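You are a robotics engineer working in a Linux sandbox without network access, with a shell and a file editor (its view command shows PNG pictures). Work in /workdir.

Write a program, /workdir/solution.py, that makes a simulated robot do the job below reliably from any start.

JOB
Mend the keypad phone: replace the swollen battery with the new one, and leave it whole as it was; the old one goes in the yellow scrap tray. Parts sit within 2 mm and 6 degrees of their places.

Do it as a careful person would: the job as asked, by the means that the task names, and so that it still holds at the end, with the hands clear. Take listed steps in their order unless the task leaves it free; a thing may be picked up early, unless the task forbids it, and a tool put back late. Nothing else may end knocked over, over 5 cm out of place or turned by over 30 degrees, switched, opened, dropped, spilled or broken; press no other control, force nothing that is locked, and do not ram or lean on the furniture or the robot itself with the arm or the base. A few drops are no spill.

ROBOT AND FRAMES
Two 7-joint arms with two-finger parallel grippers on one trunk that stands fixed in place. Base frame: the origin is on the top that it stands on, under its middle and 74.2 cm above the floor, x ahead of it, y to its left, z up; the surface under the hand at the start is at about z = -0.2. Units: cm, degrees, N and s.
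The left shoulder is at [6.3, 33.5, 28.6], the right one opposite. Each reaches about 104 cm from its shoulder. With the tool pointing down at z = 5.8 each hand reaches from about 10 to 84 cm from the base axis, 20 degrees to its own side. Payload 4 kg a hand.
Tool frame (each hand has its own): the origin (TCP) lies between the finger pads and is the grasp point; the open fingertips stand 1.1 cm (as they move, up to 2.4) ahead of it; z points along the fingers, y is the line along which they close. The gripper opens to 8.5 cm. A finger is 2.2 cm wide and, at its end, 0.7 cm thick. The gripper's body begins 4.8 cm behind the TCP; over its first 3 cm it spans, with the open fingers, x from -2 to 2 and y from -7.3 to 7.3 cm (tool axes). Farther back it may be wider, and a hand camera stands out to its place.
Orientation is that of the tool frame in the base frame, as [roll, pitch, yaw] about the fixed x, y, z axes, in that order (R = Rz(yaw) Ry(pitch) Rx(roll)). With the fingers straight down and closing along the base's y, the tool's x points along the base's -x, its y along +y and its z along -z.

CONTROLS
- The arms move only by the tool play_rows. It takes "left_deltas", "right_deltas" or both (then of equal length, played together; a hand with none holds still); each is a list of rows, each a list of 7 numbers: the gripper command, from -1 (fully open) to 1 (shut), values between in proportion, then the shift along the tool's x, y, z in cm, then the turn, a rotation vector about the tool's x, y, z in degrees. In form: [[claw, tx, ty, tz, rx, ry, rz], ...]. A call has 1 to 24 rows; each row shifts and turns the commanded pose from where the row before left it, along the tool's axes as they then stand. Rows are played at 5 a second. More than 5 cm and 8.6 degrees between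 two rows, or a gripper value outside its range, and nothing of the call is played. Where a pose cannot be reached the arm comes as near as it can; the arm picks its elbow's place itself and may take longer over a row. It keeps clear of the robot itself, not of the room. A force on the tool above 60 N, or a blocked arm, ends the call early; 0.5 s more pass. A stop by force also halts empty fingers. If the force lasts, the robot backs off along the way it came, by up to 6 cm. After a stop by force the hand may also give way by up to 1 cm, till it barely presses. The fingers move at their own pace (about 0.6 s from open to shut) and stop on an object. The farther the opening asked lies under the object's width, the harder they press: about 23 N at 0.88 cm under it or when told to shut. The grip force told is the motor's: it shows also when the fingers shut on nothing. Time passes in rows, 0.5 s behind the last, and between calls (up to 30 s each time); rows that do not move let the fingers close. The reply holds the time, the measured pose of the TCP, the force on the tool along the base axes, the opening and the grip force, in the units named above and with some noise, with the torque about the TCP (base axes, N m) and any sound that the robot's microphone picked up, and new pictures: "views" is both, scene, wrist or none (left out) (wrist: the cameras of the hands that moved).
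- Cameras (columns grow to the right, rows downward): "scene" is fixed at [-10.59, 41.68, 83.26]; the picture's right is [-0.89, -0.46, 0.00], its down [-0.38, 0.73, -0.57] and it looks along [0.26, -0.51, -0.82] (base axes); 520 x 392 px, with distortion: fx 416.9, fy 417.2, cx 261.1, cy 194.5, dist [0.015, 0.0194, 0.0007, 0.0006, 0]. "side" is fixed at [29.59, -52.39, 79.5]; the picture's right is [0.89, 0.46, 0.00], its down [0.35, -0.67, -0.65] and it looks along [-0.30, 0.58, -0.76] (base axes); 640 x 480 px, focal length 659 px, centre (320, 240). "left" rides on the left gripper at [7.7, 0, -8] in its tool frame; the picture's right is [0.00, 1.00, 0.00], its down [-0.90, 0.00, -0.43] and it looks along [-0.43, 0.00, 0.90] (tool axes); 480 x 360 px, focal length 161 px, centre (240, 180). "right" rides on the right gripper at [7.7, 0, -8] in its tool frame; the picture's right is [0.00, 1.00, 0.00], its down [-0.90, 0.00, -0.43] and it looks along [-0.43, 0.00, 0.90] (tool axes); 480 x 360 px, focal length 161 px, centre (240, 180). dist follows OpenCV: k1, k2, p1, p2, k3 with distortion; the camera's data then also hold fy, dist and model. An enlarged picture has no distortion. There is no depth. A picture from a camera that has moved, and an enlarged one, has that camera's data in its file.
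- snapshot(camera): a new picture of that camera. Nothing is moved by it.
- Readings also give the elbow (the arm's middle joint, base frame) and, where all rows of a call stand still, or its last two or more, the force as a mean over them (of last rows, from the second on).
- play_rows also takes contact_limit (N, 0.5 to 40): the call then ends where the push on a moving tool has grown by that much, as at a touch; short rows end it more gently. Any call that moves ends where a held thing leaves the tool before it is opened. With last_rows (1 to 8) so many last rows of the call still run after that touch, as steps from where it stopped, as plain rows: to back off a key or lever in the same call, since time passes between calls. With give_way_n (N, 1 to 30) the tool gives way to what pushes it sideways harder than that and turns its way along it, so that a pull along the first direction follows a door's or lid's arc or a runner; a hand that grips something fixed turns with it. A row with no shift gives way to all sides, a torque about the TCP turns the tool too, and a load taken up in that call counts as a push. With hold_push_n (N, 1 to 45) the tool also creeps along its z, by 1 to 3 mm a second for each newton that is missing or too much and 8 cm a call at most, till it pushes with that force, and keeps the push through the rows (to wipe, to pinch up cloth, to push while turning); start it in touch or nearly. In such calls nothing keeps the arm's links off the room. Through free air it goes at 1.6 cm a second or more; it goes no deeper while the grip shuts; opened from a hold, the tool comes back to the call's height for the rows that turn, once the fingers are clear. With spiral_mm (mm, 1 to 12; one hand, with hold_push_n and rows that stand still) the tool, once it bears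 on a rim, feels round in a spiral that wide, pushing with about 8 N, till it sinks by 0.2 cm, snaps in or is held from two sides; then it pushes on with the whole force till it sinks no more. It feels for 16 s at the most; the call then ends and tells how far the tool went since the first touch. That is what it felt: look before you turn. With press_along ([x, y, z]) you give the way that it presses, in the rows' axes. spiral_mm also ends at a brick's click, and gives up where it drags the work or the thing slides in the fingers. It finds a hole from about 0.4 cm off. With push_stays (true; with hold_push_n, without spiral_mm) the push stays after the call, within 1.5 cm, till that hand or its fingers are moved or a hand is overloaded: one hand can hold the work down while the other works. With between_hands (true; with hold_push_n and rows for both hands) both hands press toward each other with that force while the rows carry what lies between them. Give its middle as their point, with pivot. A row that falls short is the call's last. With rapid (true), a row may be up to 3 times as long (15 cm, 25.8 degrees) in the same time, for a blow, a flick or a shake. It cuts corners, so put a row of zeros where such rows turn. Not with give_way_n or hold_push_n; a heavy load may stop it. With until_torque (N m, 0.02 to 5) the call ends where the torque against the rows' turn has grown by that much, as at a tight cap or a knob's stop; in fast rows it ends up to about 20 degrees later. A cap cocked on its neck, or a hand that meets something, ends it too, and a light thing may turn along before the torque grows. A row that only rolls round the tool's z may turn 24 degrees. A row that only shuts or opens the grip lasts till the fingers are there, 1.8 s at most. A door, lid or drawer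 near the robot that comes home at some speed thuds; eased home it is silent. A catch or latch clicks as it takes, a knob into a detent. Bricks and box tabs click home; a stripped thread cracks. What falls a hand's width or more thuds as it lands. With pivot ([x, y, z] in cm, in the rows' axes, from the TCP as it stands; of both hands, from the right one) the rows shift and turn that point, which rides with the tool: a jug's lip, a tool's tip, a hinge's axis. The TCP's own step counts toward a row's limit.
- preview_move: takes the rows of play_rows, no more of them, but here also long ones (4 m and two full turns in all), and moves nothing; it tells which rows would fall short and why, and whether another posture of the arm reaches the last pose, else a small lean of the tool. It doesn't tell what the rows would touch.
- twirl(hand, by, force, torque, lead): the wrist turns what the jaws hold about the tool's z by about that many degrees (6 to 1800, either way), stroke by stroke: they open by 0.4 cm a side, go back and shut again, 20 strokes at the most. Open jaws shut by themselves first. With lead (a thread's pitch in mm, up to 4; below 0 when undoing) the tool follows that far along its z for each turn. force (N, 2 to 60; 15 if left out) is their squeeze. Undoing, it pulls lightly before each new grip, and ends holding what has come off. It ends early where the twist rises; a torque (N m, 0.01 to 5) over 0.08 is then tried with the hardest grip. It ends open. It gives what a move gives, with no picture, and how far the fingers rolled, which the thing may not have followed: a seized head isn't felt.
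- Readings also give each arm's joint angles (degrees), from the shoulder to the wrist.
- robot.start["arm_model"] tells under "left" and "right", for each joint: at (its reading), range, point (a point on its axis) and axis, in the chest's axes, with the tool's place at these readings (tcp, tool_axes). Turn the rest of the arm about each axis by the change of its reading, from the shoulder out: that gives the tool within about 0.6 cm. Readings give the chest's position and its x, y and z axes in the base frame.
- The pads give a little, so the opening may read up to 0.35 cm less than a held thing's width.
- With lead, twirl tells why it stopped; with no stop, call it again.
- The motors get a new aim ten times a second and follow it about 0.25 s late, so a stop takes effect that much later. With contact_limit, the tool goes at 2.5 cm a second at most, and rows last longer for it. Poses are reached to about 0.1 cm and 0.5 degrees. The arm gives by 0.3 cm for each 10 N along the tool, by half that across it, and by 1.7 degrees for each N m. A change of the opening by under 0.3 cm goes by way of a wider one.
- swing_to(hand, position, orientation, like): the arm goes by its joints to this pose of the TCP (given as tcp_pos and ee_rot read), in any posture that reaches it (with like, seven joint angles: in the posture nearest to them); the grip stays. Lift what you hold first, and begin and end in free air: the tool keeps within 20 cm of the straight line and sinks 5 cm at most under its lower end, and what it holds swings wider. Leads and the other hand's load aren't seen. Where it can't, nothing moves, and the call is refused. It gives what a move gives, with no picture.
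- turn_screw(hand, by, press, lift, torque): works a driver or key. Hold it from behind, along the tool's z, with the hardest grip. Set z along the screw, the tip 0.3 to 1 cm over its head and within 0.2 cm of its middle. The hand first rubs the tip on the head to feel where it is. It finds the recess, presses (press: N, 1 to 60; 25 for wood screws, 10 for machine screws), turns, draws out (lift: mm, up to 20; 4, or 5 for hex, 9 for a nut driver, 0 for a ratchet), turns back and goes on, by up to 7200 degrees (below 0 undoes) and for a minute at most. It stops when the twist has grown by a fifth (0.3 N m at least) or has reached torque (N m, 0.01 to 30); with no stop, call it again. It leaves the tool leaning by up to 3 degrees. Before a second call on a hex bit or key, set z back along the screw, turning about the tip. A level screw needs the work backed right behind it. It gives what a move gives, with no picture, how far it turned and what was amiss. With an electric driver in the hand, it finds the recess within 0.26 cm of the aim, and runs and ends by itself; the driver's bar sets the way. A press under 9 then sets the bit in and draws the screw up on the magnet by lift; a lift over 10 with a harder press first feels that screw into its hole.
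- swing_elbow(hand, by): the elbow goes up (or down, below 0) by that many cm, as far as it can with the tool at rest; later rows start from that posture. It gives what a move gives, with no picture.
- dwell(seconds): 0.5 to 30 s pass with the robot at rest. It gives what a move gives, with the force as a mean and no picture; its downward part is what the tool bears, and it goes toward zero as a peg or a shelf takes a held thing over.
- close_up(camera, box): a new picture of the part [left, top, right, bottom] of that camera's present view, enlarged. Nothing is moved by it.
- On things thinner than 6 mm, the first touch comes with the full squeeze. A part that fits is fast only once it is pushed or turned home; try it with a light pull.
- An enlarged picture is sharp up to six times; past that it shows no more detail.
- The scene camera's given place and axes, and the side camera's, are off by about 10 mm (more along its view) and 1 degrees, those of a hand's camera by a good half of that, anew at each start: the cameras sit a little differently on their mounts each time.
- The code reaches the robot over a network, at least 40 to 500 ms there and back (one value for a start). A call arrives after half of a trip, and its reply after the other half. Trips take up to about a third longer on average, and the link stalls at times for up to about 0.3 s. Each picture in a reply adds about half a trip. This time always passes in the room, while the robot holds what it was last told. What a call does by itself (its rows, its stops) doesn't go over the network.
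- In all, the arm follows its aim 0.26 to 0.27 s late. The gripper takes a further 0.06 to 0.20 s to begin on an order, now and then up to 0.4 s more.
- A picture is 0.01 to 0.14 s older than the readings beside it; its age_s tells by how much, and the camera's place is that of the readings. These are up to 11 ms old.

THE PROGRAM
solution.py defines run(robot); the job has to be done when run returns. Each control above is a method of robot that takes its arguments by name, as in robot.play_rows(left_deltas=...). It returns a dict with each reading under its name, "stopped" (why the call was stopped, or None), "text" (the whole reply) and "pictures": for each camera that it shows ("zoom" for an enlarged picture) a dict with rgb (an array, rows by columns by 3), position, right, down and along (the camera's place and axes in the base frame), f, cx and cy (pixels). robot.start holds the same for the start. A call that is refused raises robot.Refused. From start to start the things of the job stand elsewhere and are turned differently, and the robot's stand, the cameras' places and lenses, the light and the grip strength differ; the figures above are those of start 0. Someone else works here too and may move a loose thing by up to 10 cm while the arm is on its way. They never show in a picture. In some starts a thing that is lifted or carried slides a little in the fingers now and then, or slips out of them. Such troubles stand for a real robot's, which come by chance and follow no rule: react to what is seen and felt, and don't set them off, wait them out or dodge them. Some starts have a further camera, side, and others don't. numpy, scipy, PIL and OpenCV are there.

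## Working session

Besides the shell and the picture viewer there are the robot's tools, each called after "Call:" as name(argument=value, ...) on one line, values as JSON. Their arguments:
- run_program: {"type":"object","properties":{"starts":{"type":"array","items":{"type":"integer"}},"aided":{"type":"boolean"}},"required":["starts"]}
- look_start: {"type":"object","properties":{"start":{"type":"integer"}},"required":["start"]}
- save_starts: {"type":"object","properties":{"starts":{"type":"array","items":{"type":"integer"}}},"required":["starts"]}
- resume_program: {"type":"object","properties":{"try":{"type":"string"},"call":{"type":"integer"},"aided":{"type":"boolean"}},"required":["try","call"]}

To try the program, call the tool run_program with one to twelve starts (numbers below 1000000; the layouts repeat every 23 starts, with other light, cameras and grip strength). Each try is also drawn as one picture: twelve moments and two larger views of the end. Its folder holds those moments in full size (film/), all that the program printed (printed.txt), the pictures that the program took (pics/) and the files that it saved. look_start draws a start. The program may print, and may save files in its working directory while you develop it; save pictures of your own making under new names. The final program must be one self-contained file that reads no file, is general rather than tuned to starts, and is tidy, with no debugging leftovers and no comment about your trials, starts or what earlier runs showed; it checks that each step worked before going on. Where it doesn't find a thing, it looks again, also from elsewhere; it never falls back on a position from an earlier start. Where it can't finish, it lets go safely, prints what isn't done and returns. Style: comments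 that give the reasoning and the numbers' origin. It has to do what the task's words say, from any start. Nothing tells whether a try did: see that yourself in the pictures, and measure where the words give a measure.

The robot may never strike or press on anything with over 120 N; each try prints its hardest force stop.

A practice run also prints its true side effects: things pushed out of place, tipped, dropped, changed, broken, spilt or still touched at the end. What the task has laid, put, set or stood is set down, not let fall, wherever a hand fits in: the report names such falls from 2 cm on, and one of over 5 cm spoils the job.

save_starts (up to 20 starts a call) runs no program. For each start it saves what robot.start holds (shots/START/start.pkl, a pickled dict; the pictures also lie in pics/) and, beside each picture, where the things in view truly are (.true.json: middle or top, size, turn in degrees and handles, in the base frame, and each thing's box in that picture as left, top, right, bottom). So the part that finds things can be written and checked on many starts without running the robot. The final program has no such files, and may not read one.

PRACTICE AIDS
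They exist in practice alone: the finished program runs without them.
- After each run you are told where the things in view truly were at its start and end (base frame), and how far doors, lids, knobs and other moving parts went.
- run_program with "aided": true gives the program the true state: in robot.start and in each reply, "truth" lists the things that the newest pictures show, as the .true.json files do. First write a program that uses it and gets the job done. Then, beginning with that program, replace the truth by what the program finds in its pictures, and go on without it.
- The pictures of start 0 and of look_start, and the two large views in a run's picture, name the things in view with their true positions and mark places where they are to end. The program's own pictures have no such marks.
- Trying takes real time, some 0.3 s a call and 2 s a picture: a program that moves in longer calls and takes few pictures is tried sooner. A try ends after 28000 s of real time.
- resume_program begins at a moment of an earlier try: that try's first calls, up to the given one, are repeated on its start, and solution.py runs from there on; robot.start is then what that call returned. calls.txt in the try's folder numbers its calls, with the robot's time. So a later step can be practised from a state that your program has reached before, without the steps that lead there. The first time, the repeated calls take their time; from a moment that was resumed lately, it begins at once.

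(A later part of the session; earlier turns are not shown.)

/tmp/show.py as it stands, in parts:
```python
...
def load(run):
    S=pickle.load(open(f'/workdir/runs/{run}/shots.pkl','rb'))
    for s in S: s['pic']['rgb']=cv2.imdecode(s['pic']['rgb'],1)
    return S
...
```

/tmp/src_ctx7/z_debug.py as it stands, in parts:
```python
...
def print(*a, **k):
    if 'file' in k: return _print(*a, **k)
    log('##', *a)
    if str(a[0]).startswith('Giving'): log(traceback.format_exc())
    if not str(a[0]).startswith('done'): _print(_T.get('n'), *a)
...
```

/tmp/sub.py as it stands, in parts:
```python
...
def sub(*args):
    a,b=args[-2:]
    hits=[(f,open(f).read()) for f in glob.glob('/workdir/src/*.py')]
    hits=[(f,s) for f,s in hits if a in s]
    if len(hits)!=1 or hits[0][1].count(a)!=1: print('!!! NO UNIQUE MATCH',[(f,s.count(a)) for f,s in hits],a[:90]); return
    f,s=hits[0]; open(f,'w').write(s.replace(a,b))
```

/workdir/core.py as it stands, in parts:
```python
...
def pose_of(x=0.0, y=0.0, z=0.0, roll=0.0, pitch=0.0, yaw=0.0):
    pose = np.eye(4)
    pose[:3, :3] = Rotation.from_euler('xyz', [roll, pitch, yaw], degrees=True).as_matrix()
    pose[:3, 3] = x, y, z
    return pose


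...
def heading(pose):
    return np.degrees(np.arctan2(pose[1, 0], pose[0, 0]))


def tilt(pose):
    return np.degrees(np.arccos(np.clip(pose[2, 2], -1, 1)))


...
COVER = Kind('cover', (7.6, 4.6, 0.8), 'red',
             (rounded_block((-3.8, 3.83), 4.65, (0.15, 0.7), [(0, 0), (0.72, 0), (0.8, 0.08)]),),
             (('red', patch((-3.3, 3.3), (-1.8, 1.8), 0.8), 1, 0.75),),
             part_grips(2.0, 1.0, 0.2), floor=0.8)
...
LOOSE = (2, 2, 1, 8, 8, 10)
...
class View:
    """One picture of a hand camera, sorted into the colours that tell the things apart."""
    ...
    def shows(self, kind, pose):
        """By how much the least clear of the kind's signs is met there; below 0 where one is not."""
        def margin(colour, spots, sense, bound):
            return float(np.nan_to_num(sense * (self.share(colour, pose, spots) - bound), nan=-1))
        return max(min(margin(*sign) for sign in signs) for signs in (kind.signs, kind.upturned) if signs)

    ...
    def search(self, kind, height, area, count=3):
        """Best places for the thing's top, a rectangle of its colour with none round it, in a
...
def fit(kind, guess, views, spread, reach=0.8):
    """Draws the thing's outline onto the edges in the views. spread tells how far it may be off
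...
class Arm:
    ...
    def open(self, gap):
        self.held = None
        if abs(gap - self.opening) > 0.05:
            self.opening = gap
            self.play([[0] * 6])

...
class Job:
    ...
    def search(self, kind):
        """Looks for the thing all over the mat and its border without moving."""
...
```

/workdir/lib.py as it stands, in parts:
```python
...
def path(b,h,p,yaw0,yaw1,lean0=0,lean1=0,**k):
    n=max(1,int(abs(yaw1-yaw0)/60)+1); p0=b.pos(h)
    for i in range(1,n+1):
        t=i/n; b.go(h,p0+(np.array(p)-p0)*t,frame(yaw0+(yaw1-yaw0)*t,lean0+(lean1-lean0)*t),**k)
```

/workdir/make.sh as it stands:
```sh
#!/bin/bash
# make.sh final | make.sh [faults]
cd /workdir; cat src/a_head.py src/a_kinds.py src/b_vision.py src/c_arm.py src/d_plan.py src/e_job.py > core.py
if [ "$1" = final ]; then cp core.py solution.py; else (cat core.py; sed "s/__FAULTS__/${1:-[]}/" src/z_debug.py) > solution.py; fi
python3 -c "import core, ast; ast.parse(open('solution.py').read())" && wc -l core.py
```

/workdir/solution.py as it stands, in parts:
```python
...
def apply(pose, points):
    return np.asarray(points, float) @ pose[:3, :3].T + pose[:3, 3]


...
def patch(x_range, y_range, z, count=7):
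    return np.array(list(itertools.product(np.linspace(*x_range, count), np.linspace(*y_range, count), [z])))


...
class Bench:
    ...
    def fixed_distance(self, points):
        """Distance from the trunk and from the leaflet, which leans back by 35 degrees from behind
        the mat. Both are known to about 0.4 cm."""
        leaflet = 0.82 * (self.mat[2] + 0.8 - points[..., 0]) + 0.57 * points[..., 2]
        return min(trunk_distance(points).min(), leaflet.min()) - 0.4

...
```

```bash
cd /workdir; cat /tmp/sub.py; python3 - <<'E'
import sys; sys.path.insert(0,'/tmp')
from sub import sub
sub("""        spots = [spot for spot in patch((-x, x), (-y, y), kind.size[2], 3) if self.fixed_distance(apply(pose, spot)) > 0.8]
""","""        spots = [spot for spot in patch((-x, x), (-y, y), kind.size[2], 3)
                 if self.fixed_distance(apply(pose, spot)) > 0.8]
""")
sub("Each trial pose keeps the middle","Each starting pose keeps the middle")
E
./make.sh final; awk 'length>120' solution.py | wc -l; python3 -c "import solution"; md5sum solution.py; cp solution.py /tmp/final_v1.py
```

```text
import glob
def sub(*args):
    a,b=args[-2:]
    hits=[(f,open(f).read()) for f in glob.glob('/workdir/src/*.py')]
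    hits=[(f,s) for f,s in hits if a in s]
    if len(hits)!=1 or hits[0][1].count(a)!=1: print('!!! NO UNIQUE MATCH',[(f,s.count(a)) for f,s in hits],a[:90]); return
    f,s=hits[0]; open(f,'w').write(s.replace(a,b))
1665 core.py
0
728525568a872967710aaed7108c2c7c  solution.py
```

Call:
run_program(starts=[191,192,193,194,195,196,197,198,199,200,201,202])

```text
start 191: the program ran to its end; ended at 453 s after 222 calls; force stops 0; side effects: none; picture: runs/060_start191/film.png
truly, at the start (base frame, cm): red keypad phone middle [10.9, -0.5, 0.9], turned -81.0 degrees; new battery middle [12.5, -17.0, 1.5], turned -90.0 degrees; battery cover middle [11.1, -2.1, 1.3], turned -81.0 degrees; scrap top [2.7, 14.1, 0.4], turned -81.0 degrees; enamel mug middle [37.0, -31.0, 3.8], turned -125.0 degrees; leaflet middle [33.8, 2.7, 13.1], turned -93.0 degrees; bench supply middle [13.0, -51.5, 6.6], turned -90.0 degrees
truly, at the end (base frame, cm): red keypad phone middle [10.9, -0.4, 0.9], turned -82.0 degrees; new battery middle [11.1, -1.9, 1.2], turned -81.0 degrees; battery cover middle [11.2, -2.0, 1.3], turned -82.0 degrees; swollen battery middle [2.7, 14.1, 0.7], turned -145.0 degrees; scrap top [2.7, 14.1, 0.4], turned -81.0 degrees; enamel mug middle [37.0, -31.0, 3.8], turned -125.0 degrees; bench supply middle [13.0, -51.5, 6.6], turned -90.0 degrees; sticky notes middle [35.0, 48.0, 0.3], turned -73.0 degrees; leaflet middle [33.8, 2.7, 13.1], turned -93.0 degrees; back shell middle [4.2, 57.5, 1.4], turned -90.0 degrees; yellow scrap tray middle [2.7, 14.1, 1.5], turned -81.0 degrees; red plug middle [-5.5, -47.0, 0.3], turned 0.0 degrees
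done: find the things
done: take the cover off
done: put the swollen battery in the tray
done: put the new battery in
done: put the cover on
done: put the phone back
done: clear the hands away

start 192: the program ran to its end; ended at 459 s after 246 calls; force stops 0; side effects: none; picture: runs/060_start192/film.png
truly, at the start (base frame, cm): red keypad phone middle [11.8, -4.9, 0.9], turned -97.0 degrees; new battery middle [12.5, -17.0, 1.5], turned -90.0 degrees; battery cover middle [11.6, -6.5, 1.3], turned -97.0 degrees; scrap top [9.2, 18.5, 0.4], turned -116.0 degrees; leaflet middle [33.2, 3.6, 13.1], turned -89.0 degrees; enamel mug middle [37.0, -31.0, 3.8], turned -125.0 degrees; bench supply middle [12.9, -51.5, 6.6], turned -90.0 degrees
truly, at the end (base frame, cm): red keypad phone middle [11.9, -4.9, 0.9], turned -97.0 degrees; new battery middle [11.7, -6.3, 1.2], turned -97.0 degrees; battery cover middle [11.7, -6.4, 1.3], turned -97.0 degrees; swollen battery middle [9.2, 18.6, 0.7], turned -145.0 degrees; scrap top [9.2, 18.5, 0.4], turned -116.0 degrees; enamel mug middle [37.0, -31.0, 3.8], turned -125.0 degrees; bench supply middle [12.9, -51.5, 6.6], turned -90.0 degrees; sticky notes middle [35.0, 48.0, 0.3], turned -73.0 degrees; yellow scrap tray middle [9.2, 18.5, 1.5], turned -116.0 degrees; leaflet middle [33.2, 3.6, 13.1], turned -89.0 degrees; back shell middle [4.2, 57.5, 1.4], turned -90.0 degrees; red plug middle [-5.5, -47.0, 0.3], turned 0.0 degrees
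done: find the things
done: take the cover off
done: put the swollen battery in the tray
done: put the new battery in
the cover slipped out of the fingers
done: put the cover on
done: put the phone back
done: clear the hands away

start 193: the program ran to its end; ended at 462 s after 221 calls; force stops 0; side effects: none; picture: runs/060_start193/film.png
truly, at the start (base frame, cm): red keypad phone middle [13.0, -3.4, 0.9], turned -127.0 degrees; new battery middle [12.5, -17.0, 1.5], turned -90.0 degrees; battery cover middle [12.0, -4.7, 1.3], turned -127.0 degrees; scrap top [8.6, 13.8, 0.4], turned -86.0 degrees; leaflet middle [32.7, -0.2, 13.1], turned -91.0 degrees; enamel mug middle [37.0, -31.0, 3.8], turned -125.0 degrees; bench supply middle [12.9, -51.5, 6.6], turned -90.0 degrees; yellow scrap tray middle [8.6, 13.8, 1.5], turned -86.0 degrees
truly, at the end (base frame, cm): red keypad phone middle [13.1, -3.4, 0.9], turned -128.0 degrees; new battery middle [12.2, -4.6, 1.2], turned -128.0 degrees; battery cover middle [12.1, -4.7, 1.3], turned -127.0 degrees; swollen battery middle [8.7, 13.9, 0.7], turned -145.0 degrees; scrap top [8.6, 13.8, 0.4], turned -86.0 degrees; enamel mug middle [37.0, -31.0, 3.8], turned -125.0 degrees; bench supply middle [12.9, -51.5, 6.6], turned -90.0 degrees; sticky notes middle [35.0, 48.0, 0.3], turned -73.0 degrees; yellow scrap tray middle [8.6, 13.8, 1.5], turned -86.0 degrees; leaflet middle [32.7, -0.2, 13.1], turned -91.0 degrees; red plug middle [-5.5, -47.0, 0.3], turned 0.0 degrees
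done: find the things
done: take the cover off
done: put the swollen battery in the tray
done: put the new battery in
done: put the cover on
done: put the phone back
done: clear the hands away

start 194: the program ran to its end; ended at 397 s after 228 calls; force stops 0; side effects: none; picture: runs/060_start194/film.png
truly, at the start (base frame, cm): red keypad phone middle [11.7, -2.5, 0.9], turned -61.0 degrees; new battery middle [12.5, -17.0, 1.5], turned -90.0 degrees; battery cover middle [12.4, -3.9, 1.3], turned -61.0 degrees; scrap top [10.5, 16.1, 0.4], turned -101.0 degrees; leaflet middle [33.2, 1.0, 13.1], turned -92.0 degrees; enamel mug middle [37.0, -31.0, 3.8], turned -125.0 degrees; yellow scrap tray middle [10.5, 16.1, 1.5], turned -101.0 degrees
truly, at the end (base frame, cm): red keypad phone middle [11.6, -2.4, 0.9], turned -61.0 degrees; new battery middle [12.3, -3.7, 1.2], turned -61.0 degrees; battery cover middle [12.4, -3.8, 1.3], turned -62.0 degrees; swollen battery middle [10.5, 16.3, 0.7], turned -145.0 degrees; scrap top [10.5, 16.1, 0.4], turned -101.0 degrees; enamel mug middle [37.0, -31.0, 3.8], turned -125.0 degrees; bench supply middle [12.9, -51.5, 6.6], turned -90.0 degrees; sticky notes middle [35.0, 48.0, 0.3], turned -73.0 degrees; yellow scrap tray middle [10.5, 16.1, 1.5], turned -101.0 degrees; leaflet middle [33.2, 1.0, 13.1], turned -92.0 degrees; back shell middle [4.2, 57.5, 1.4], turned -90.0 degrees; red plug middle [-5.5, -47.0, 0.3], turned 0.0 degrees
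done: find the things
done: take the cover off
done: put the swollen battery in the tray
done: put the new battery in
done: put the cover on
done: put the phone back
done: clear the hands away

start 195: the program ran to its end; ended at 412 s after 238 calls; force stops 0; side effects: none; picture: runs/060_start195/film.png
truly, at the start (base frame, cm): red keypad phone middle [14.9, -1.2, 0.9], turned -100.0 degrees; new battery middle [12.5, -17.0, 1.5], turned -90.0 degrees; battery cover middle [14.7, -2.8, 1.3], turned -100.0 degrees; scrap top [10.1, 14.7, 0.4], turned -100.0 degrees; leaflet middle [34.4, 0.8, 13.1], turned -89.0 degrees; enamel mug middle [37.0, -31.0, 3.8], turned -125.0 degrees; yellow scrap tray middle [10.1, 14.7, 1.5], turned -100.0 degrees
truly, at the end (base frame, cm): red keypad phone middle [15.0, -1.3, 0.9], turned -100.0 degrees; new battery middle [14.7, -2.7, 1.2], turned -100.0 degrees; battery cover middle [14.7, -2.8, 1.3], turned -100.0 degrees; swollen battery middle [10.2, 14.7, 0.7], turned -145.0 degrees; scrap top [10.1, 14.7, 0.4], turned -100.0 degrees; enamel mug middle [37.0, -31.0, 3.8], turned -125.0 degrees; bench supply middle [12.9, -51.5, 6.6], turned -90.0 degrees; sticky notes middle [35.0, 48.0, 0.3], turned -73.0 degrees; yellow scrap tray middle [10.1, 14.7, 1.5], turned -100.0 degrees; leaflet middle [34.4, 0.8, 13.1], turned -89.0 degrees; back shell middle [4.2, 57.5, 1.4], turned -90.0 degrees
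done: find the things
done: take the cover off
done: put the swollen battery in the tray
done: put the new battery in
done: put the cover on
the phone slipped out of the fingers
done: put the phone back
done: clear the hands away

start 196: the program ran to its end; ended at 399 s after 228 calls; force stops 0; side effects: none; picture: runs/060_start196/film.png
truly, at the start (base frame, cm): red keypad phone middle [11.1, -4.3, 0.9], turned -106.0 degrees; new battery middle [12.5, -17.0, 1.5], turned -90.0 degrees; battery cover middle [10.7, -5.8, 1.3], turned -106.0 degrees; scrap top [8.7, 14.6, 0.4], turned -91.0 degrees; leaflet middle [34.8, 0.2, 13.1], turned -90.0 degrees; enamel mug middle [37.0, -31.0, 3.8], turned -125.0 degrees; bench supply middle [12.9, -51.5, 6.6], turned -90.0 degrees; yellow scrap tray middle [8.7, 14.6, 1.5], turned -91.0 degrees
truly, at the end (base frame, cm): red keypad phone middle [11.2, -4.4, 0.9], turned -106.0 degrees; new battery middle [10.8, -5.8, 1.2], turned -105.0 degrees; battery cover middle [10.8, -5.9, 1.3], turned -106.0 degrees; swollen battery middle [8.6, 14.6, 0.7], turned -144.0 degrees; scrap top [8.7, 14.6, 0.4], turned -91.0 degrees; enamel mug middle [37.0, -31.0, 3.8], turned -125.0 degrees; bench supply middle [12.9, -51.5, 6.6], turned -90.0 degrees; sticky notes middle [35.0, 48.0, 0.3], turned -73.0 degrees; yellow scrap tray middle [8.7, 14.6, 1.5], turned -91.0 degrees; leaflet middle [34.8, 0.2, 13.1], turned -90.0 degrees; back shell middle [4.2, 57.5, 1.4], turned -90.0 degrees; red plug middle [-5.5, -47.0, 0.3], turned 0.0 degrees
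done: find the things
done: take the cover off
done: put the swollen battery in the tray
done: put the new battery in
done: put the cover on
done: put the phone back
done: clear the hands away

start 197: the program ran to its end; ended at 493 s after 263 calls; force stops 0; side effects: none; picture: runs/060_start197/film.png
truly, at the start (base frame, cm): red keypad phone middle [13.5, -1.7, 0.9], turned -113.0 degrees; new battery middle [12.5, -17.0, 1.5], turned -90.0 degrees; battery cover middle [12.9, -3.2, 1.3], turned -113.0 degrees; scrap top [9.2, 14.7, 0.4], turned -67.0 degrees; leaflet middle [33.7, -0.5, 13.1], turned -92.0 degrees; enamel mug middle [37.0, -31.0, 3.8], turned -125.0 degrees; yellow scrap tray middle [9.2, 14.7, 1.5], turned -67.0 degrees
truly, at the end (base frame, cm): red keypad phone middle [13.4, -1.7, 0.9], turned -113.0 degrees; new battery middle [12.9, -3.1, 1.2], turned -113.0 degrees; battery cover middle [12.8, -3.2, 1.3], turned -113.0 degrees; swollen battery middle [9.2, 14.9, 0.7], turned -95.0 degrees; scrap top [9.2, 14.7, 0.4], turned -67.0 degrees; enamel mug middle [37.0, -31.0, 3.8], turned -125.0 degrees; bench supply middle [12.9, -51.5, 6.6], turned -90.0 degrees; sticky notes middle [35.0, 48.0, 0.3], turned -73.0 degrees; yellow scrap tray middle [9.2, 14.7, 1.5], turned -67.0 degrees; leaflet middle [33.7, -0.5, 13.1], turned -92.0 degrees; back shell middle [4.2, 57.5, 1.4], turned -90.0 degrees; red plug middle [-5.5, -47.0, 0.3], turned 0.0 degrees
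done: find the things
the phone slipped out of the fingers
done: take the cover off
the swollen battery slipped out of the fingers
done: put the swollen battery in the tray
the new battery slipped out of the fingers
done: put the new battery in
done: put the cover on
done: put the phone back
done: clear the hands away

start 198: the program ran to its end; ended at 523 s after 307 calls; force stops 0; side effects: none; picture: runs/060_start198/film.png
truly, at the start (base frame, cm): red keypad phone middle [10.1, -1.5, 0.9], turned -95.0 degrees; new battery middle [12.5, -17.0, 1.5], turned -90.0 degrees; battery cover middle [10.0, -3.1, 1.3], turned -95.0 degrees; scrap top [3.9, 17.9, 0.4], turned -83.0 degrees; leaflet middle [33.1, 3.6, 13.1], turned -90.0 degrees; enamel mug middle [37.0, -31.0, 3.8], turned -125.0 degrees
truly, at the end (base frame, cm): red keypad phone middle [10.2, -1.2, 0.9], turned -95.0 degrees; new battery middle [10.0, -2.7, 1.2], turned -95.0 degrees; battery cover middle [10.0, -2.8, 1.3], turned -95.0 degrees; swollen battery middle [3.9, 18.0, 0.7], turned -145.0 degrees; scrap top [3.9, 17.9, 0.4], turned -83.0 degrees; enamel mug middle [37.0, -31.0, 3.8], turned -125.0 degrees; bench supply middle [12.9, -51.5, 6.6], turned -90.0 degrees; sticky notes middle [35.0, 48.0, 0.3], turned -73.0 degrees; leaflet middle [33.1, 3.6, 13.1], turned -90.0 degrees; yellow scrap tray middle [3.9, 17.9, 1.5], turned -83.0 degrees; back shell middle [4.2, 57.5, 1.4], turned -90.0 degrees; red plug middle [-5.5, -47.0, 0.3], turned 0.0 degrees
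done: find the things
the phone slipped out of the fingers
done: take the cover off
done: put the swollen battery in the tray
the new battery slipped out of the fingers
done: put the new battery in
done: put the cover on
done: put the phone back
done: clear the hands away

start 199: the program ran to its end; ended at 482 s after 222 calls; force stops 0; side effects: none; picture: runs/060_start199/film.png
truly, at the start (base frame, cm): red keypad phone middle [17.1, 1.4, 0.9], turned -84.0 degrees; new battery middle [12.5, -17.0, 1.5], turned -90.0 degrees; battery cover middle [17.3, -0.2, 1.3], turned -84.0 degrees; scrap top [13.4, 17.3, 0.4], turned -80.0 degrees; leaflet middle [34.4, 1.1, 13.1], turned -89.0 degrees; enamel mug middle [37.0, -31.0, 3.8], turned -125.0 degrees; yellow scrap tray middle [13.4, 17.3, 1.5], turned -80.0 degrees
truly, at the end (base frame, cm): red keypad phone middle [16.9, 1.5, 0.9], turned -84.0 degrees; new battery middle [17.1, 0.0, 1.2], turned -84.0 degrees; battery cover middle [17.1, -0.1, 1.3], turned -84.0 degrees; swollen battery middle [13.3, 17.4, 0.7], turned -145.0 degrees; scrap top [13.4, 17.3, 0.4], turned -80.0 degrees; enamel mug middle [37.0, -31.0, 3.8], turned -125.0 degrees; bench supply middle [12.9, -51.5, 6.6], turned -90.0 degrees; sticky notes middle [35.0, 48.0, 0.3], turned -73.0 degrees; yellow scrap tray middle [13.4, 17.3, 1.5], turned -80.0 degrees; leaflet middle [34.4, 1.1, 13.1], turned -89.0 degrees; back shell middle [4.2, 57.5, 1.4], turned -90.0 degrees; red plug middle [-5.5, -47.0, 0.3], turned 0.0 degrees
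done: find the things
done: take the cover off
done: put the swollen battery in the tray
done: put the new battery in
done: put the cover on
done: put the phone back
done: clear the hands away

start 200: the program ran to its end; ended at 513 s after 258 calls; force stops 0; side effects: none; picture: runs/060_start200/film.png
truly, at the start (base frame, cm): red keypad phone middle [15.2, -5.5, 0.9], turned -95.0 degrees; new battery middle [12.5, -17.0, 1.5], turned -90.0 degrees; battery cover middle [15.0, -7.1, 1.3], turned -95.0 degrees; scrap top [13.5, 13.3, 0.4], turned -87.0 degrees; leaflet middle [33.6, 4.9, 13.1], turned -93.0 degrees; enamel mug middle [37.0, -31.0, 3.8], turned -125.0 degrees; bench supply middle [12.9, -51.5, 6.6], turned -90.0 degrees; yellow scrap tray middle [13.5, 13.3, 1.5], turned -87.0 degrees
truly, at the end (base frame, cm): red keypad phone middle [15.3, -5.6, 0.9], turned -95.0 degrees; new battery middle [15.2, -7.1, 1.2], turned -95.0 degrees; battery cover middle [15.2, -7.2, 1.3], turned -95.0 degrees; swollen battery middle [13.6, 13.3, 0.7], turned -144.0 degrees; scrap top [13.5, 13.3, 0.4], turned -87.0 degrees; enamel mug middle [37.0, -31.0, 3.8], turned -125.0 degrees; bench supply middle [12.9, -51.5, 6.6], turned -90.0 degrees; sticky notes middle [35.0, 48.0, 0.3], turned -73.0 degrees; leaflet middle [33.6, 4.9, 13.1], turned -93.0 degrees; yellow scrap tray middle [13.5, 13.3, 1.5], turned -87.0 degrees; back shell middle [4.2, 57.5, 1.4], turned -90.0 degrees; red plug middle [-5.5, -47.0, 0.3], turned 0.0 degrees
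done: find the things
done: take the cover off
done: put the swollen battery in the tray
done: put the new battery in
the fingers closed to 3.6 cm, not on the cover
done: put the cover on
done: put the phone back
done: clear the hands away

start 201: the program ran to its end; ended at 459 s after 227 calls; force stops 0; side effects: none; picture: runs/060_start201/film.png
truly, at the start (base frame, cm): red keypad phone middle [12.5, 1.6, 0.9], turned -96.0 degrees; new battery middle [12.5, -17.0, 1.5], turned -90.0 degrees; battery cover middle [12.4, 0.0, 1.3], turned -96.0 degrees; scrap top [8.7, 17.2, 0.4], turned -73.0 degrees; leaflet middle [34.8, 2.4, 13.1], turned -89.0 degrees; enamel mug middle [37.0, -31.0, 3.8], turned -125.0 degrees; yellow scrap tray middle [8.7, 17.2, 1.5], turned -73.0 degrees; sticky notes middle [35.0, 48.0, 0.3], turned -73.0 degrees
truly, at the end (base frame, cm): red keypad phone middle [12.5, 1.6, 0.9], turned -96.0 degrees; new battery middle [12.3, 0.1, 1.2], turned -97.0 degrees; battery cover middle [12.3, 0.0, 1.3], turned -96.0 degrees; swollen battery middle [8.7, 17.3, 0.7], turned -145.0 degrees; scrap top [8.7, 17.2, 0.4], turned -73.0 degrees; enamel mug middle [37.0, -31.0, 3.8], turned -125.0 degrees; bench supply middle [12.9, -51.5, 6.6], turned -90.0 degrees; sticky notes middle [35.0, 48.0, 0.3], turned -73.0 degrees; yellow scrap tray middle [8.7, 17.2, 1.5], turned -73.0 degrees; leaflet middle [34.8, 2.4, 13.1], turned -89.0 degrees; back shell middle [4.2, 57.5, 1.4], turned -90.0 degrees; red plug middle [-5.5, -47.0, 0.3], turned 0.0 degrees
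done: find the things
done: take the cover off
done: put the swollen battery in the tray
done: put the new battery in
done: put the cover on
done: put the phone back
done: clear the hands away

start 202: the program ran to its end; ended at 456 s after 247 calls; force stops 0; side effects: none; picture: runs/060_start202/film.png
truly, at the start (base frame, cm): red keypad phone middle [12.1, 1.7, 0.9], turned -117.0 degrees; new battery middle [12.5, -17.0, 1.5], turned -90.0 degrees; battery cover middle [11.3, 0.2, 1.3], turned -117.0 degrees; scrap top [6.8, 17.1, 0.4], turned -78.0 degrees; leaflet middle [34.4, -0.5, 13.1], turned -88.0 degrees; enamel mug middle [37.0, -31.0, 3.8], turned -125.0 degrees; yellow scrap tray middle [6.8, 17.1, 1.5], turned -78.0 degrees; sticky notes middle [35.0, 48.0, 0.3], turned -73.0 degrees
truly, at the end (base frame, cm): red keypad phone middle [12.0, 1.6, 0.9], turned -117.0 degrees; new battery middle [11.3, 0.3, 1.2], turned -117.0 degrees; battery cover middle [11.3, 0.2, 1.3], turned -117.0 degrees; swollen battery middle [6.8, 17.2, 0.7], turned -144.0 degrees; scrap top [6.8, 17.1, 0.4], turned -78.0 degrees; enamel mug middle [37.0, -31.0, 3.8], turned -125.0 degrees; bench supply middle [12.9, -51.5, 6.6], turned -90.0 degrees; sticky notes middle [35.0, 48.0, 0.3], turned -73.0 degrees; yellow scrap tray middle [6.8, 17.1, 1.5], turned -78.0 degrees; leaflet middle [34.4, -0.5, 13.1], turned -88.0 degrees; back shell middle [4.2, 57.5, 1.4], turned -90.0 degrees; red plug middle [-5.5, -47.0, 0.3], turned 0.0 degrees
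done: find the things
done: take the cover off
done: put the swollen battery in the tray
done: put the new battery in
the fingers closed to 3.62 cm, not on the cover
done: put the cover on
done: put the phone back
done: clear the hands away
```

View /workdir/runs/060_start200/film.png

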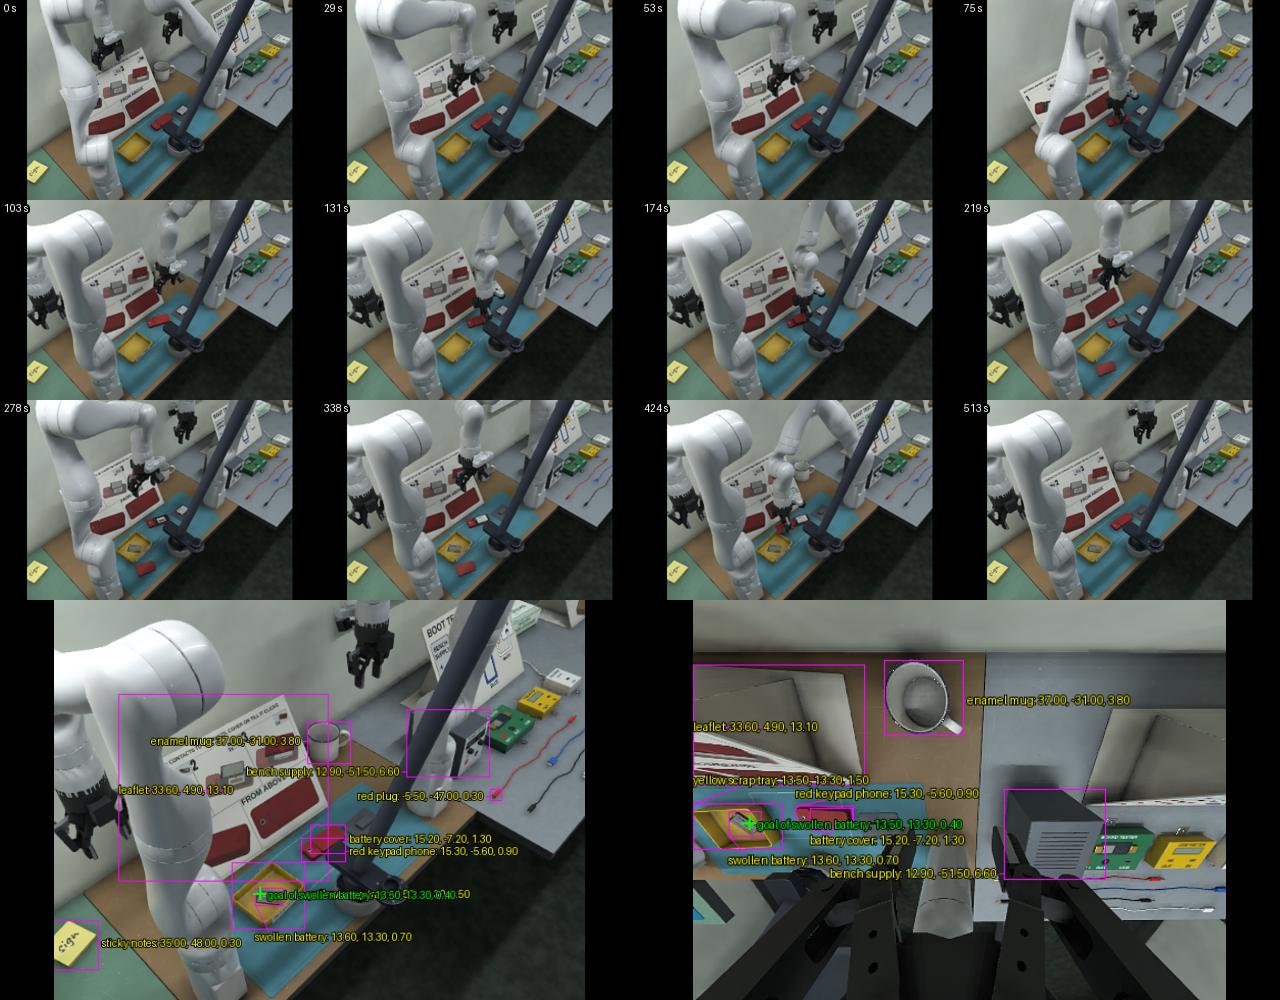

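```bash
cd /workdir; ls runs/060_start200 runs/060_start200/pics | head -150 | tr '\n' ' '; echo; sed -n 175,235p runs/060_start200/calls.txt | cut -c1-220
```

```text
runs/060_start200: calls.txt film film.png pics printed.txt solution.py  runs/060_start200/pics: 000_left.json 000_left.png 000_right.json 000_right.png 000_scene.json 000_scene.png 000_side.json 000_side.png 010_zoom.json 010_zoom.png 012_zoom.json 012_zoom.png 013_zoom.json 013_zoom.png 016_zoom.json 016_zoom.png 018_zoom.json 018_zoom.png 021_zoom.json 021_zoom.png 023_zoom.json 023_zoom.png 026_zoom.json 026_zoom.png 028_zoom.json 028_zoom.png 031_zoom.json 031_zoom.png 032_zoom.json 032_zoom.png 034_zoom.json 034_zoom.png 035_zoom.json 035_zoom.png 038_zoom.json 038_zoom.png 040_zoom.json 040_zoom.png 041_zoom.json 041_zoom.png 042_zoom.json 042_zoom.png 046_zoom.json 046_zoom.png 062_zoom.json 062_zoom.png 068_zoom.json 068_zoom.png 070_zoom.json 070_zoom.png 072_zoom.json 072_zoom.png 075_zoom.json 075_zoom.png 077_zoom.json 077_zoom.png 080_zoom.json 080_zoom.png 082_zoom.json 082_zoom.png 083_zoom.json 083_zoom.png 085_zoom.json 085_zoom.png 088_zoom.json 088_zoom.png 125_zoom.json 125_zoom.png 126_zoom.json 126_zoom.png 127_zoom.json 127_zoom.png 128_zoom.json 128_zoom.png 130_zoom.json 130_zoom.png 131_zoom.json 131_zoom.png 132_zoom.json 132_zoom.png 133_zoom.json 133_zoom.png 135_zoom.json 135_zoom.png 136_zoom.json 136_zoom.png 137_zoom.json 137_zoom.png 141_zoom.json 141_zoom.png 148_zoom.json 148_zoom.png 158_zoom.json 158_zoom.png 159_zoom.json 159_zoom.png 162_zoom.json 162_zoom.png 163_zoom.json 163_zoom.png 164_zoom.json 164_zoom.png 165_zoom.json 165_zoom.png 166_zoom.json 166_zoom.png 174_zoom.json 174_zoom.png 182_zoom.json 182_zoom.png 185_zoom.json 185_zoom.png 196_zoom.json 196_zoom.png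 197_zoom.json 197_zoom.png 199_zoom.json 199_zoom.png 200_zoom.json 200_zoom.png 201_zoom.json 201_zoom.png 202_zoom.json 202_zoom.png 210_zoom.json 210_zoom.png 218_zoom.json 218_zoom.png 219_zoom.json 219_zoom.png 220_zoom.json 220_zoom.png 221_zoom.json 221_zoom.png 222_zoom.json 222_zoom.png 223_zoom.json 223_zoom.png 226_zoom.json 226_zoom.png 239_zoom.json 
175 343.1 s play_rows
176 343.3 s close_up
177 346.7 s play_rows
178 349.4 s play_rows
179 351.0 s play_rows
180 352.4 s play_rows
181 354.5 s play_rows
182 358.8 s play_rows
183 359.0 s close_up
184 359.8 s close_up
185 360.6 s close_up
186 361.2 s close_up
187 362.4 s close_up
188 363.6 s close_up
189 366.3 s play_rows
190 370.7 s play_rows
191 371.0 s close_up
192 374.3 s play_rows
193 376.9 s play_rows
194 378.2 s play_rows
195 381.0 s play_rows
196 383.7 s play_rows
197 385.0 s play_rows
198 386.4 s play_rows
199 387.8 s play_rows
200 388.9 s play_rows
201 391.1 s play_rows
202 395.6 s play_rows
203 395.8 s close_up
204 396.5 s close_up
205 397.3 s close_up
206 399.8 s play_rows
207 404.1 s play_rows
208 404.3 s close_up
209 407.5 s play_rows
210 410.3 s play_rows
211 411.7 s play_rows
212 413.8 s play_rows
213 423.8 s play_rows
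214 429.8 s play_rows
215 430.1 s close_up
216 431.5 s play_rows
217 433.6 s play_rows
218 433.8 s close_up
219 435.7 s play_rows
220 437.0 s play_rows
221 438.4 s play_rows
222 439.7 s play_rows
223 441.1 s play_rows
224 442.6 s play_rows
225 446.6 s play_rows
226 446.8 s close_up
227 448.7 s play_rows
228 450.1 s play_rows
229 451.4 s play_rows
230 453.2 s play_rows
231 454.3 s play_rows
232 456.5 s play_rows
233 459.1 s play_rows
234 460.8 s swing_to
235 461.0 s close_up
```

```bash
cd /workdir; cat /tmp/show.py; ls runs/060_start200/pics/*.png | sed 's/.*\///;s/_zoom.png//' | tr '\n' ' '; echo; ls runs/060_start202/pics/*.png | sed 's/.*\///;s/_zoom.png//' | tr '\n' ' '; ls runs/060_start200/film; cat runs/060_start200/printed.txt; head -5 runs/060_start200/calls.txt
```

```text
import sys,pickle; sys.path.insert(0,'/workdir')
from core import *
import core
KINDS={k.name:k for k in (PHONE,OPEN_PHONE,COVER,NEW_BATTERY,OLD_BATTERY,TRAY)}
def load(run):
    S=pickle.load(open(f'/workdir/runs/{run}/shots.pkl','rb'))
    for s in S: s['pic']['rgb']=cv2.imdecode(s['pic']['rgb'],1)
    return S
def view(s): return View(s['pic'],s['tool'],s['gap'],s['mount'])
def draw(s,fits=None,img=None,k=1):
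    v=view(s); im=(s['pic']['rgb'][...,::-1] if img is None else img).copy(); im=cv2.resize(im,None,fx=k,fy=k,interpolation=cv2.INTER_CUBIC)
    for name,pose in (s['fits'] if fits is None else fits):
        if pose is None: continue
        for p in v.project(apply(pose,v.outline(KINDS[name],pose)[0])): cv2.circle(im,tuple(int(x) for x in p*k),1,(0,255,0),-1)
    return im
def sheet(ims,cols=3,w=480,out='/tmp/m.png'):
    ims=[cv2.resize(i,(w,w*3//4),interpolation=cv2.INTER_AREA) for i in ims]
    ims+= [0*ims[0]]*(-len(ims)%cols)
    cv2.imwrite(out,np.vstack([np.hstack(ims[i:i+cols]) for i in range(0,len(ims),cols)]))
if __name__=='__main__':
    S=load(sys.argv[1]); ims=[]
    for n in sys.argv[2:]:
        im=draw(S[int(n)]); cv2.putText(im,n,(5,25),0,.9,(255,255,255),2); ims.append(im)
    sheet(ims,cols=min(3,len(ims)) if len(ims)!=4 else 2,w=480 if len(ims)>4 or len(ims)==3 else 640)
000_left.png 000_right.png 000_scene.png 000_side.png 010 012 013 016 018 021 023 026 028 031 032 034 035 038 040 041 042 046 062 068 070 072 075 077 080 082 083 085 088 125 126 127 128 130 131 132 133 135 136 137 141 148 158 159 162 163 164 165 166 174 182 185 196 197 199 200 201 202 210 218 219 220 221 222 223 226 239 240 241 245 253 256 265 274 275 283 297 
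000_left.png 000_right.png 000_scene.png 000_side.png 010 012 013 015 018 020 023 025 028 030 031 033 034 037 039 040 041 047 068 075 077 079 082 084 086 089 090 091 094 128 129 130 131 133 134 135 136 138 139 140 144 155 164 165 167 168 169 170 171 179 187 190 201 202 204 206 207 208 216 225 226 227 228 229 230 233 241 244 253 261 262 272 284 00_0s.png
01_29s.png
02_53s.png
03_75s.png
04_103s.png
05_131s.png
06_174s.png
07_219s.png
08_278s.png
09_338s.png
10_424s.png
11_513s.png
done: find the things
done: take the cover off
done: put the swollen battery in the tray
done: put the new battery in
the fingers closed to 3.6 cm, not on the cover
done: put the cover on
done: put the phone back
done: clear the hands away
1 1.3 s play_rows
2 8.7 s swing_to
3 10.3 s play_rows
4 17.2 s swing_to
5 23.4 s swing_to
```

```bash
cd /workdir; cat > /tmp/sh.py <<'E'
import sys,cv2,numpy as np
ims=[]
for p in sys.argv[1:]:
    run,n=p.split(':')
    im=cv2.imread(f'/workdir/runs/{run}/pics/{n}_zoom.png'); im=cv2.resize(im,(400,300)); cv2.putText(im,p[-7:],(5,22),0,.7,(255,255,255),2); ims.append(im)
ims+=[0*ims[0]]*(-len(ims)%4)
cv2.imwrite('/tmp/m.png',np.vstack([np.hstack(ims[i:i+4]) for i in range(0,len(ims),4)]))
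E
python3 /tmp/sh.py 060_start200:{125,126,127,130,218,226,239,245} 060_start202:{128,129,225,230,233,241,244,253}
```

```text
(no output)
```

View /tmp/m.png

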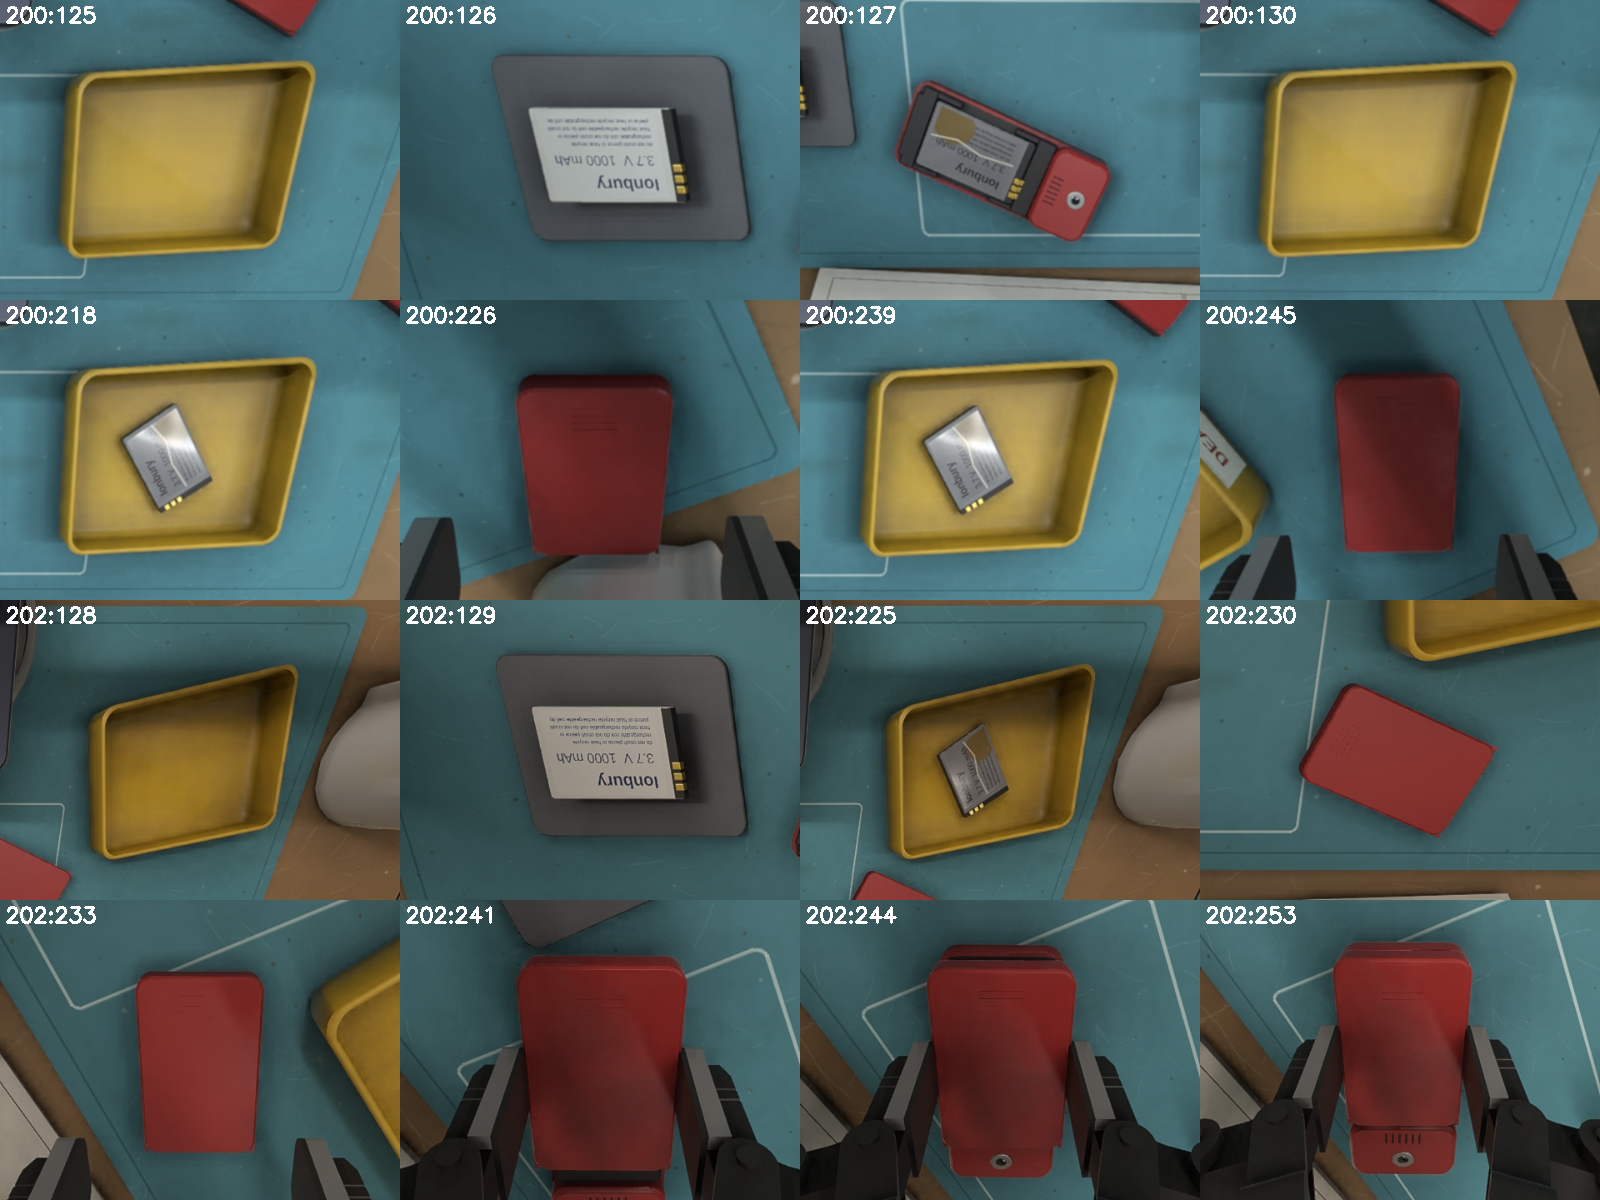

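```bash
cd /workdir; cat > /tmp/wh.py <<'E'
import sys,json,cv2,numpy as np,glob
sys.path.insert(0,'/workdir')
from core import *
for run in sys.argv[1:]:
    print(run)
    for f in sorted(glob.glob(f'/workdir/runs/{run}/pics/*_zoom.json')):
        d=json.load(open(f)); im=cv2.imread(f[:-4]+'png')[...,::-1]
        if int(f[-13:-10])<120: continue
        p=dict(d); p['rgb']=im
        try: v=View(p,pose_of(0,0,200),8.5,np.eye(4))
        except Exception as e: print(e,d.keys()); break
        for g in v.search(COVER,0.8,(-5,-28,28,28),2):
            pose,m=fit(COVER,g,[v],LOOSE)
            if m>0.8 and v.shows(COVER,pose)>0: print(f[-13:-10],np.round(pose[:3,3],1),round(heading(pose)),round(tilt(pose)),round(m,2),'cam',np.round(d['position'],0))
E
python3 /tmp/wh.py 060_start200 060_start202
```

```text
060_start200
128 [ 3.4 16.1 -1.3] 65 4 0.9 cam [ 9. -2. 34.]
133 [ 3.4 16.1 -1.3] 65 4 0.9 cam [ 9. -2. 34.]
148 [ 3.7 16.3 -0.7] 65 4 0.92 cam [ 7.  9. 14.]
165 [ 3.4 16.1 -1.3] 65 4 0.9 cam [ 9. -2. 34.]
201 [ 3.  16.2 -0. ] 65 4 0.89 cam [ 9.  2. 34.]
202 [ 3.  16.2 -0. ] 65 4 0.9 cam [ 9.  2. 34.]
210 [ 3.9 16.4 -0.6] 65 1 0.89 cam [ 0. 10. 16.]
220 [ 3.7 24.3 -1.2] 62 2 0.89 cam [ 9. -2. 34.]
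222 [ 3.6 24.3 -1.3] 62 2 0.89 cam [ 9. -2. 34.]
223 [ 3.6 24.3 -1.3] 62 2 0.89 cam [ 9. -2. 34.]
226 [ 4.1 24.7 -0.5] 62 1 0.9 cam [-3. 12. 14.]
241 [ 3.3 20.  -1.4] 61 3 0.9 cam [ 9. -2. 34.]
245 [ 3.7 20.2 -0.6] 62 0 0.89 cam [-0. 13. 16.]
060_start202
128 [15.5  5.9 -0. ] 66 1 0.98 cam [ 9. -2. 34.]
131 [15.6  6.2 -0.6] 66 0 0.89 cam [ 9. -2. 34.]
131 [20.1 -2.9  0.2] 155 2 0.9 cam [ 9. -2. 34.]
133 [15.5  6.  -0. ] 66 1 0.98 cam [ 9. -2. 34.]
135 [15.6  6.2 -0.5] 66 1 0.8 cam [ 9. -2. 34.]
136 [15.6  6.2 -0.6] 66 0 0.89 cam [ 9. -2. 34.]
136 [20.1 -2.9  0.2] 155 2 0.88 cam [ 9. -2. 34.]
138 [15.5  6.  -0. ] 66 1 0.98 cam [ 9. -2. 34.]
139 [15.5  6.  -0. ] 66 1 0.98 cam [ 9. -2. 34.]
155 [15.3  6.6 -0.2] 66 3 0.92 cam [ 1. 13. 14.]
164 [15.5  5.9 -0. ] 66 0 0.98 cam [ 9. -2. 34.]
165 [15.5  6.  -0. ] 66 1 0.98 cam [ 9. -2. 34.]
167 [15.5  6.  -0. ] 66 1 0.98 cam [ 9. -2. 34.]
169 [15.6  6.2 -0.6] 65 1 0.8 cam [ 9. -2. 34.]
170 [15.6  6.1 -0.6] 66 1 0.92 cam [ 9. -2. 34.]
170 [20.1 -2.9  0.2] 154 3 0.88 cam [ 9. -2. 34.]
204 [15.1  6.3 -0.6] 66 2 0.95 cam [ 9.  2. 34.]
207 [15.1  6.4 -0.8] 66 0 0.89 cam [ 9.  2. 34.]
207 [19.6 -2.7  0.2] 156 1 0.9 cam [ 9.  2. 34.]
208 [15.1  6.4 -0.8] 66 2 0.92 cam [ 9.  2. 34.]
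216 [15.3  6.9 -0.5] 66 0 0.89 cam [12. -0. 16.]
227 [18.3 13.2 -0.6] 67 1 0.9 cam [ 9. -2. 34.]
227 [20.1 -3.   0.2] 155 1 0.9 cam [ 9. -2. 34.]
228 [18.1 12.8  0.4] 67 3 0.89 cam [ 9. -2. 34.]
229 [18.3 13.1 -0.5] 67 1 0.93 cam [ 9. -2. 34.]
230 [18.3 13.1 -0.5] 67 1 0.92 cam [ 9. -2. 34.]
233 [18.  13.9 -0.6] 67 0 0.89 cam [15.  6. 16.]
```

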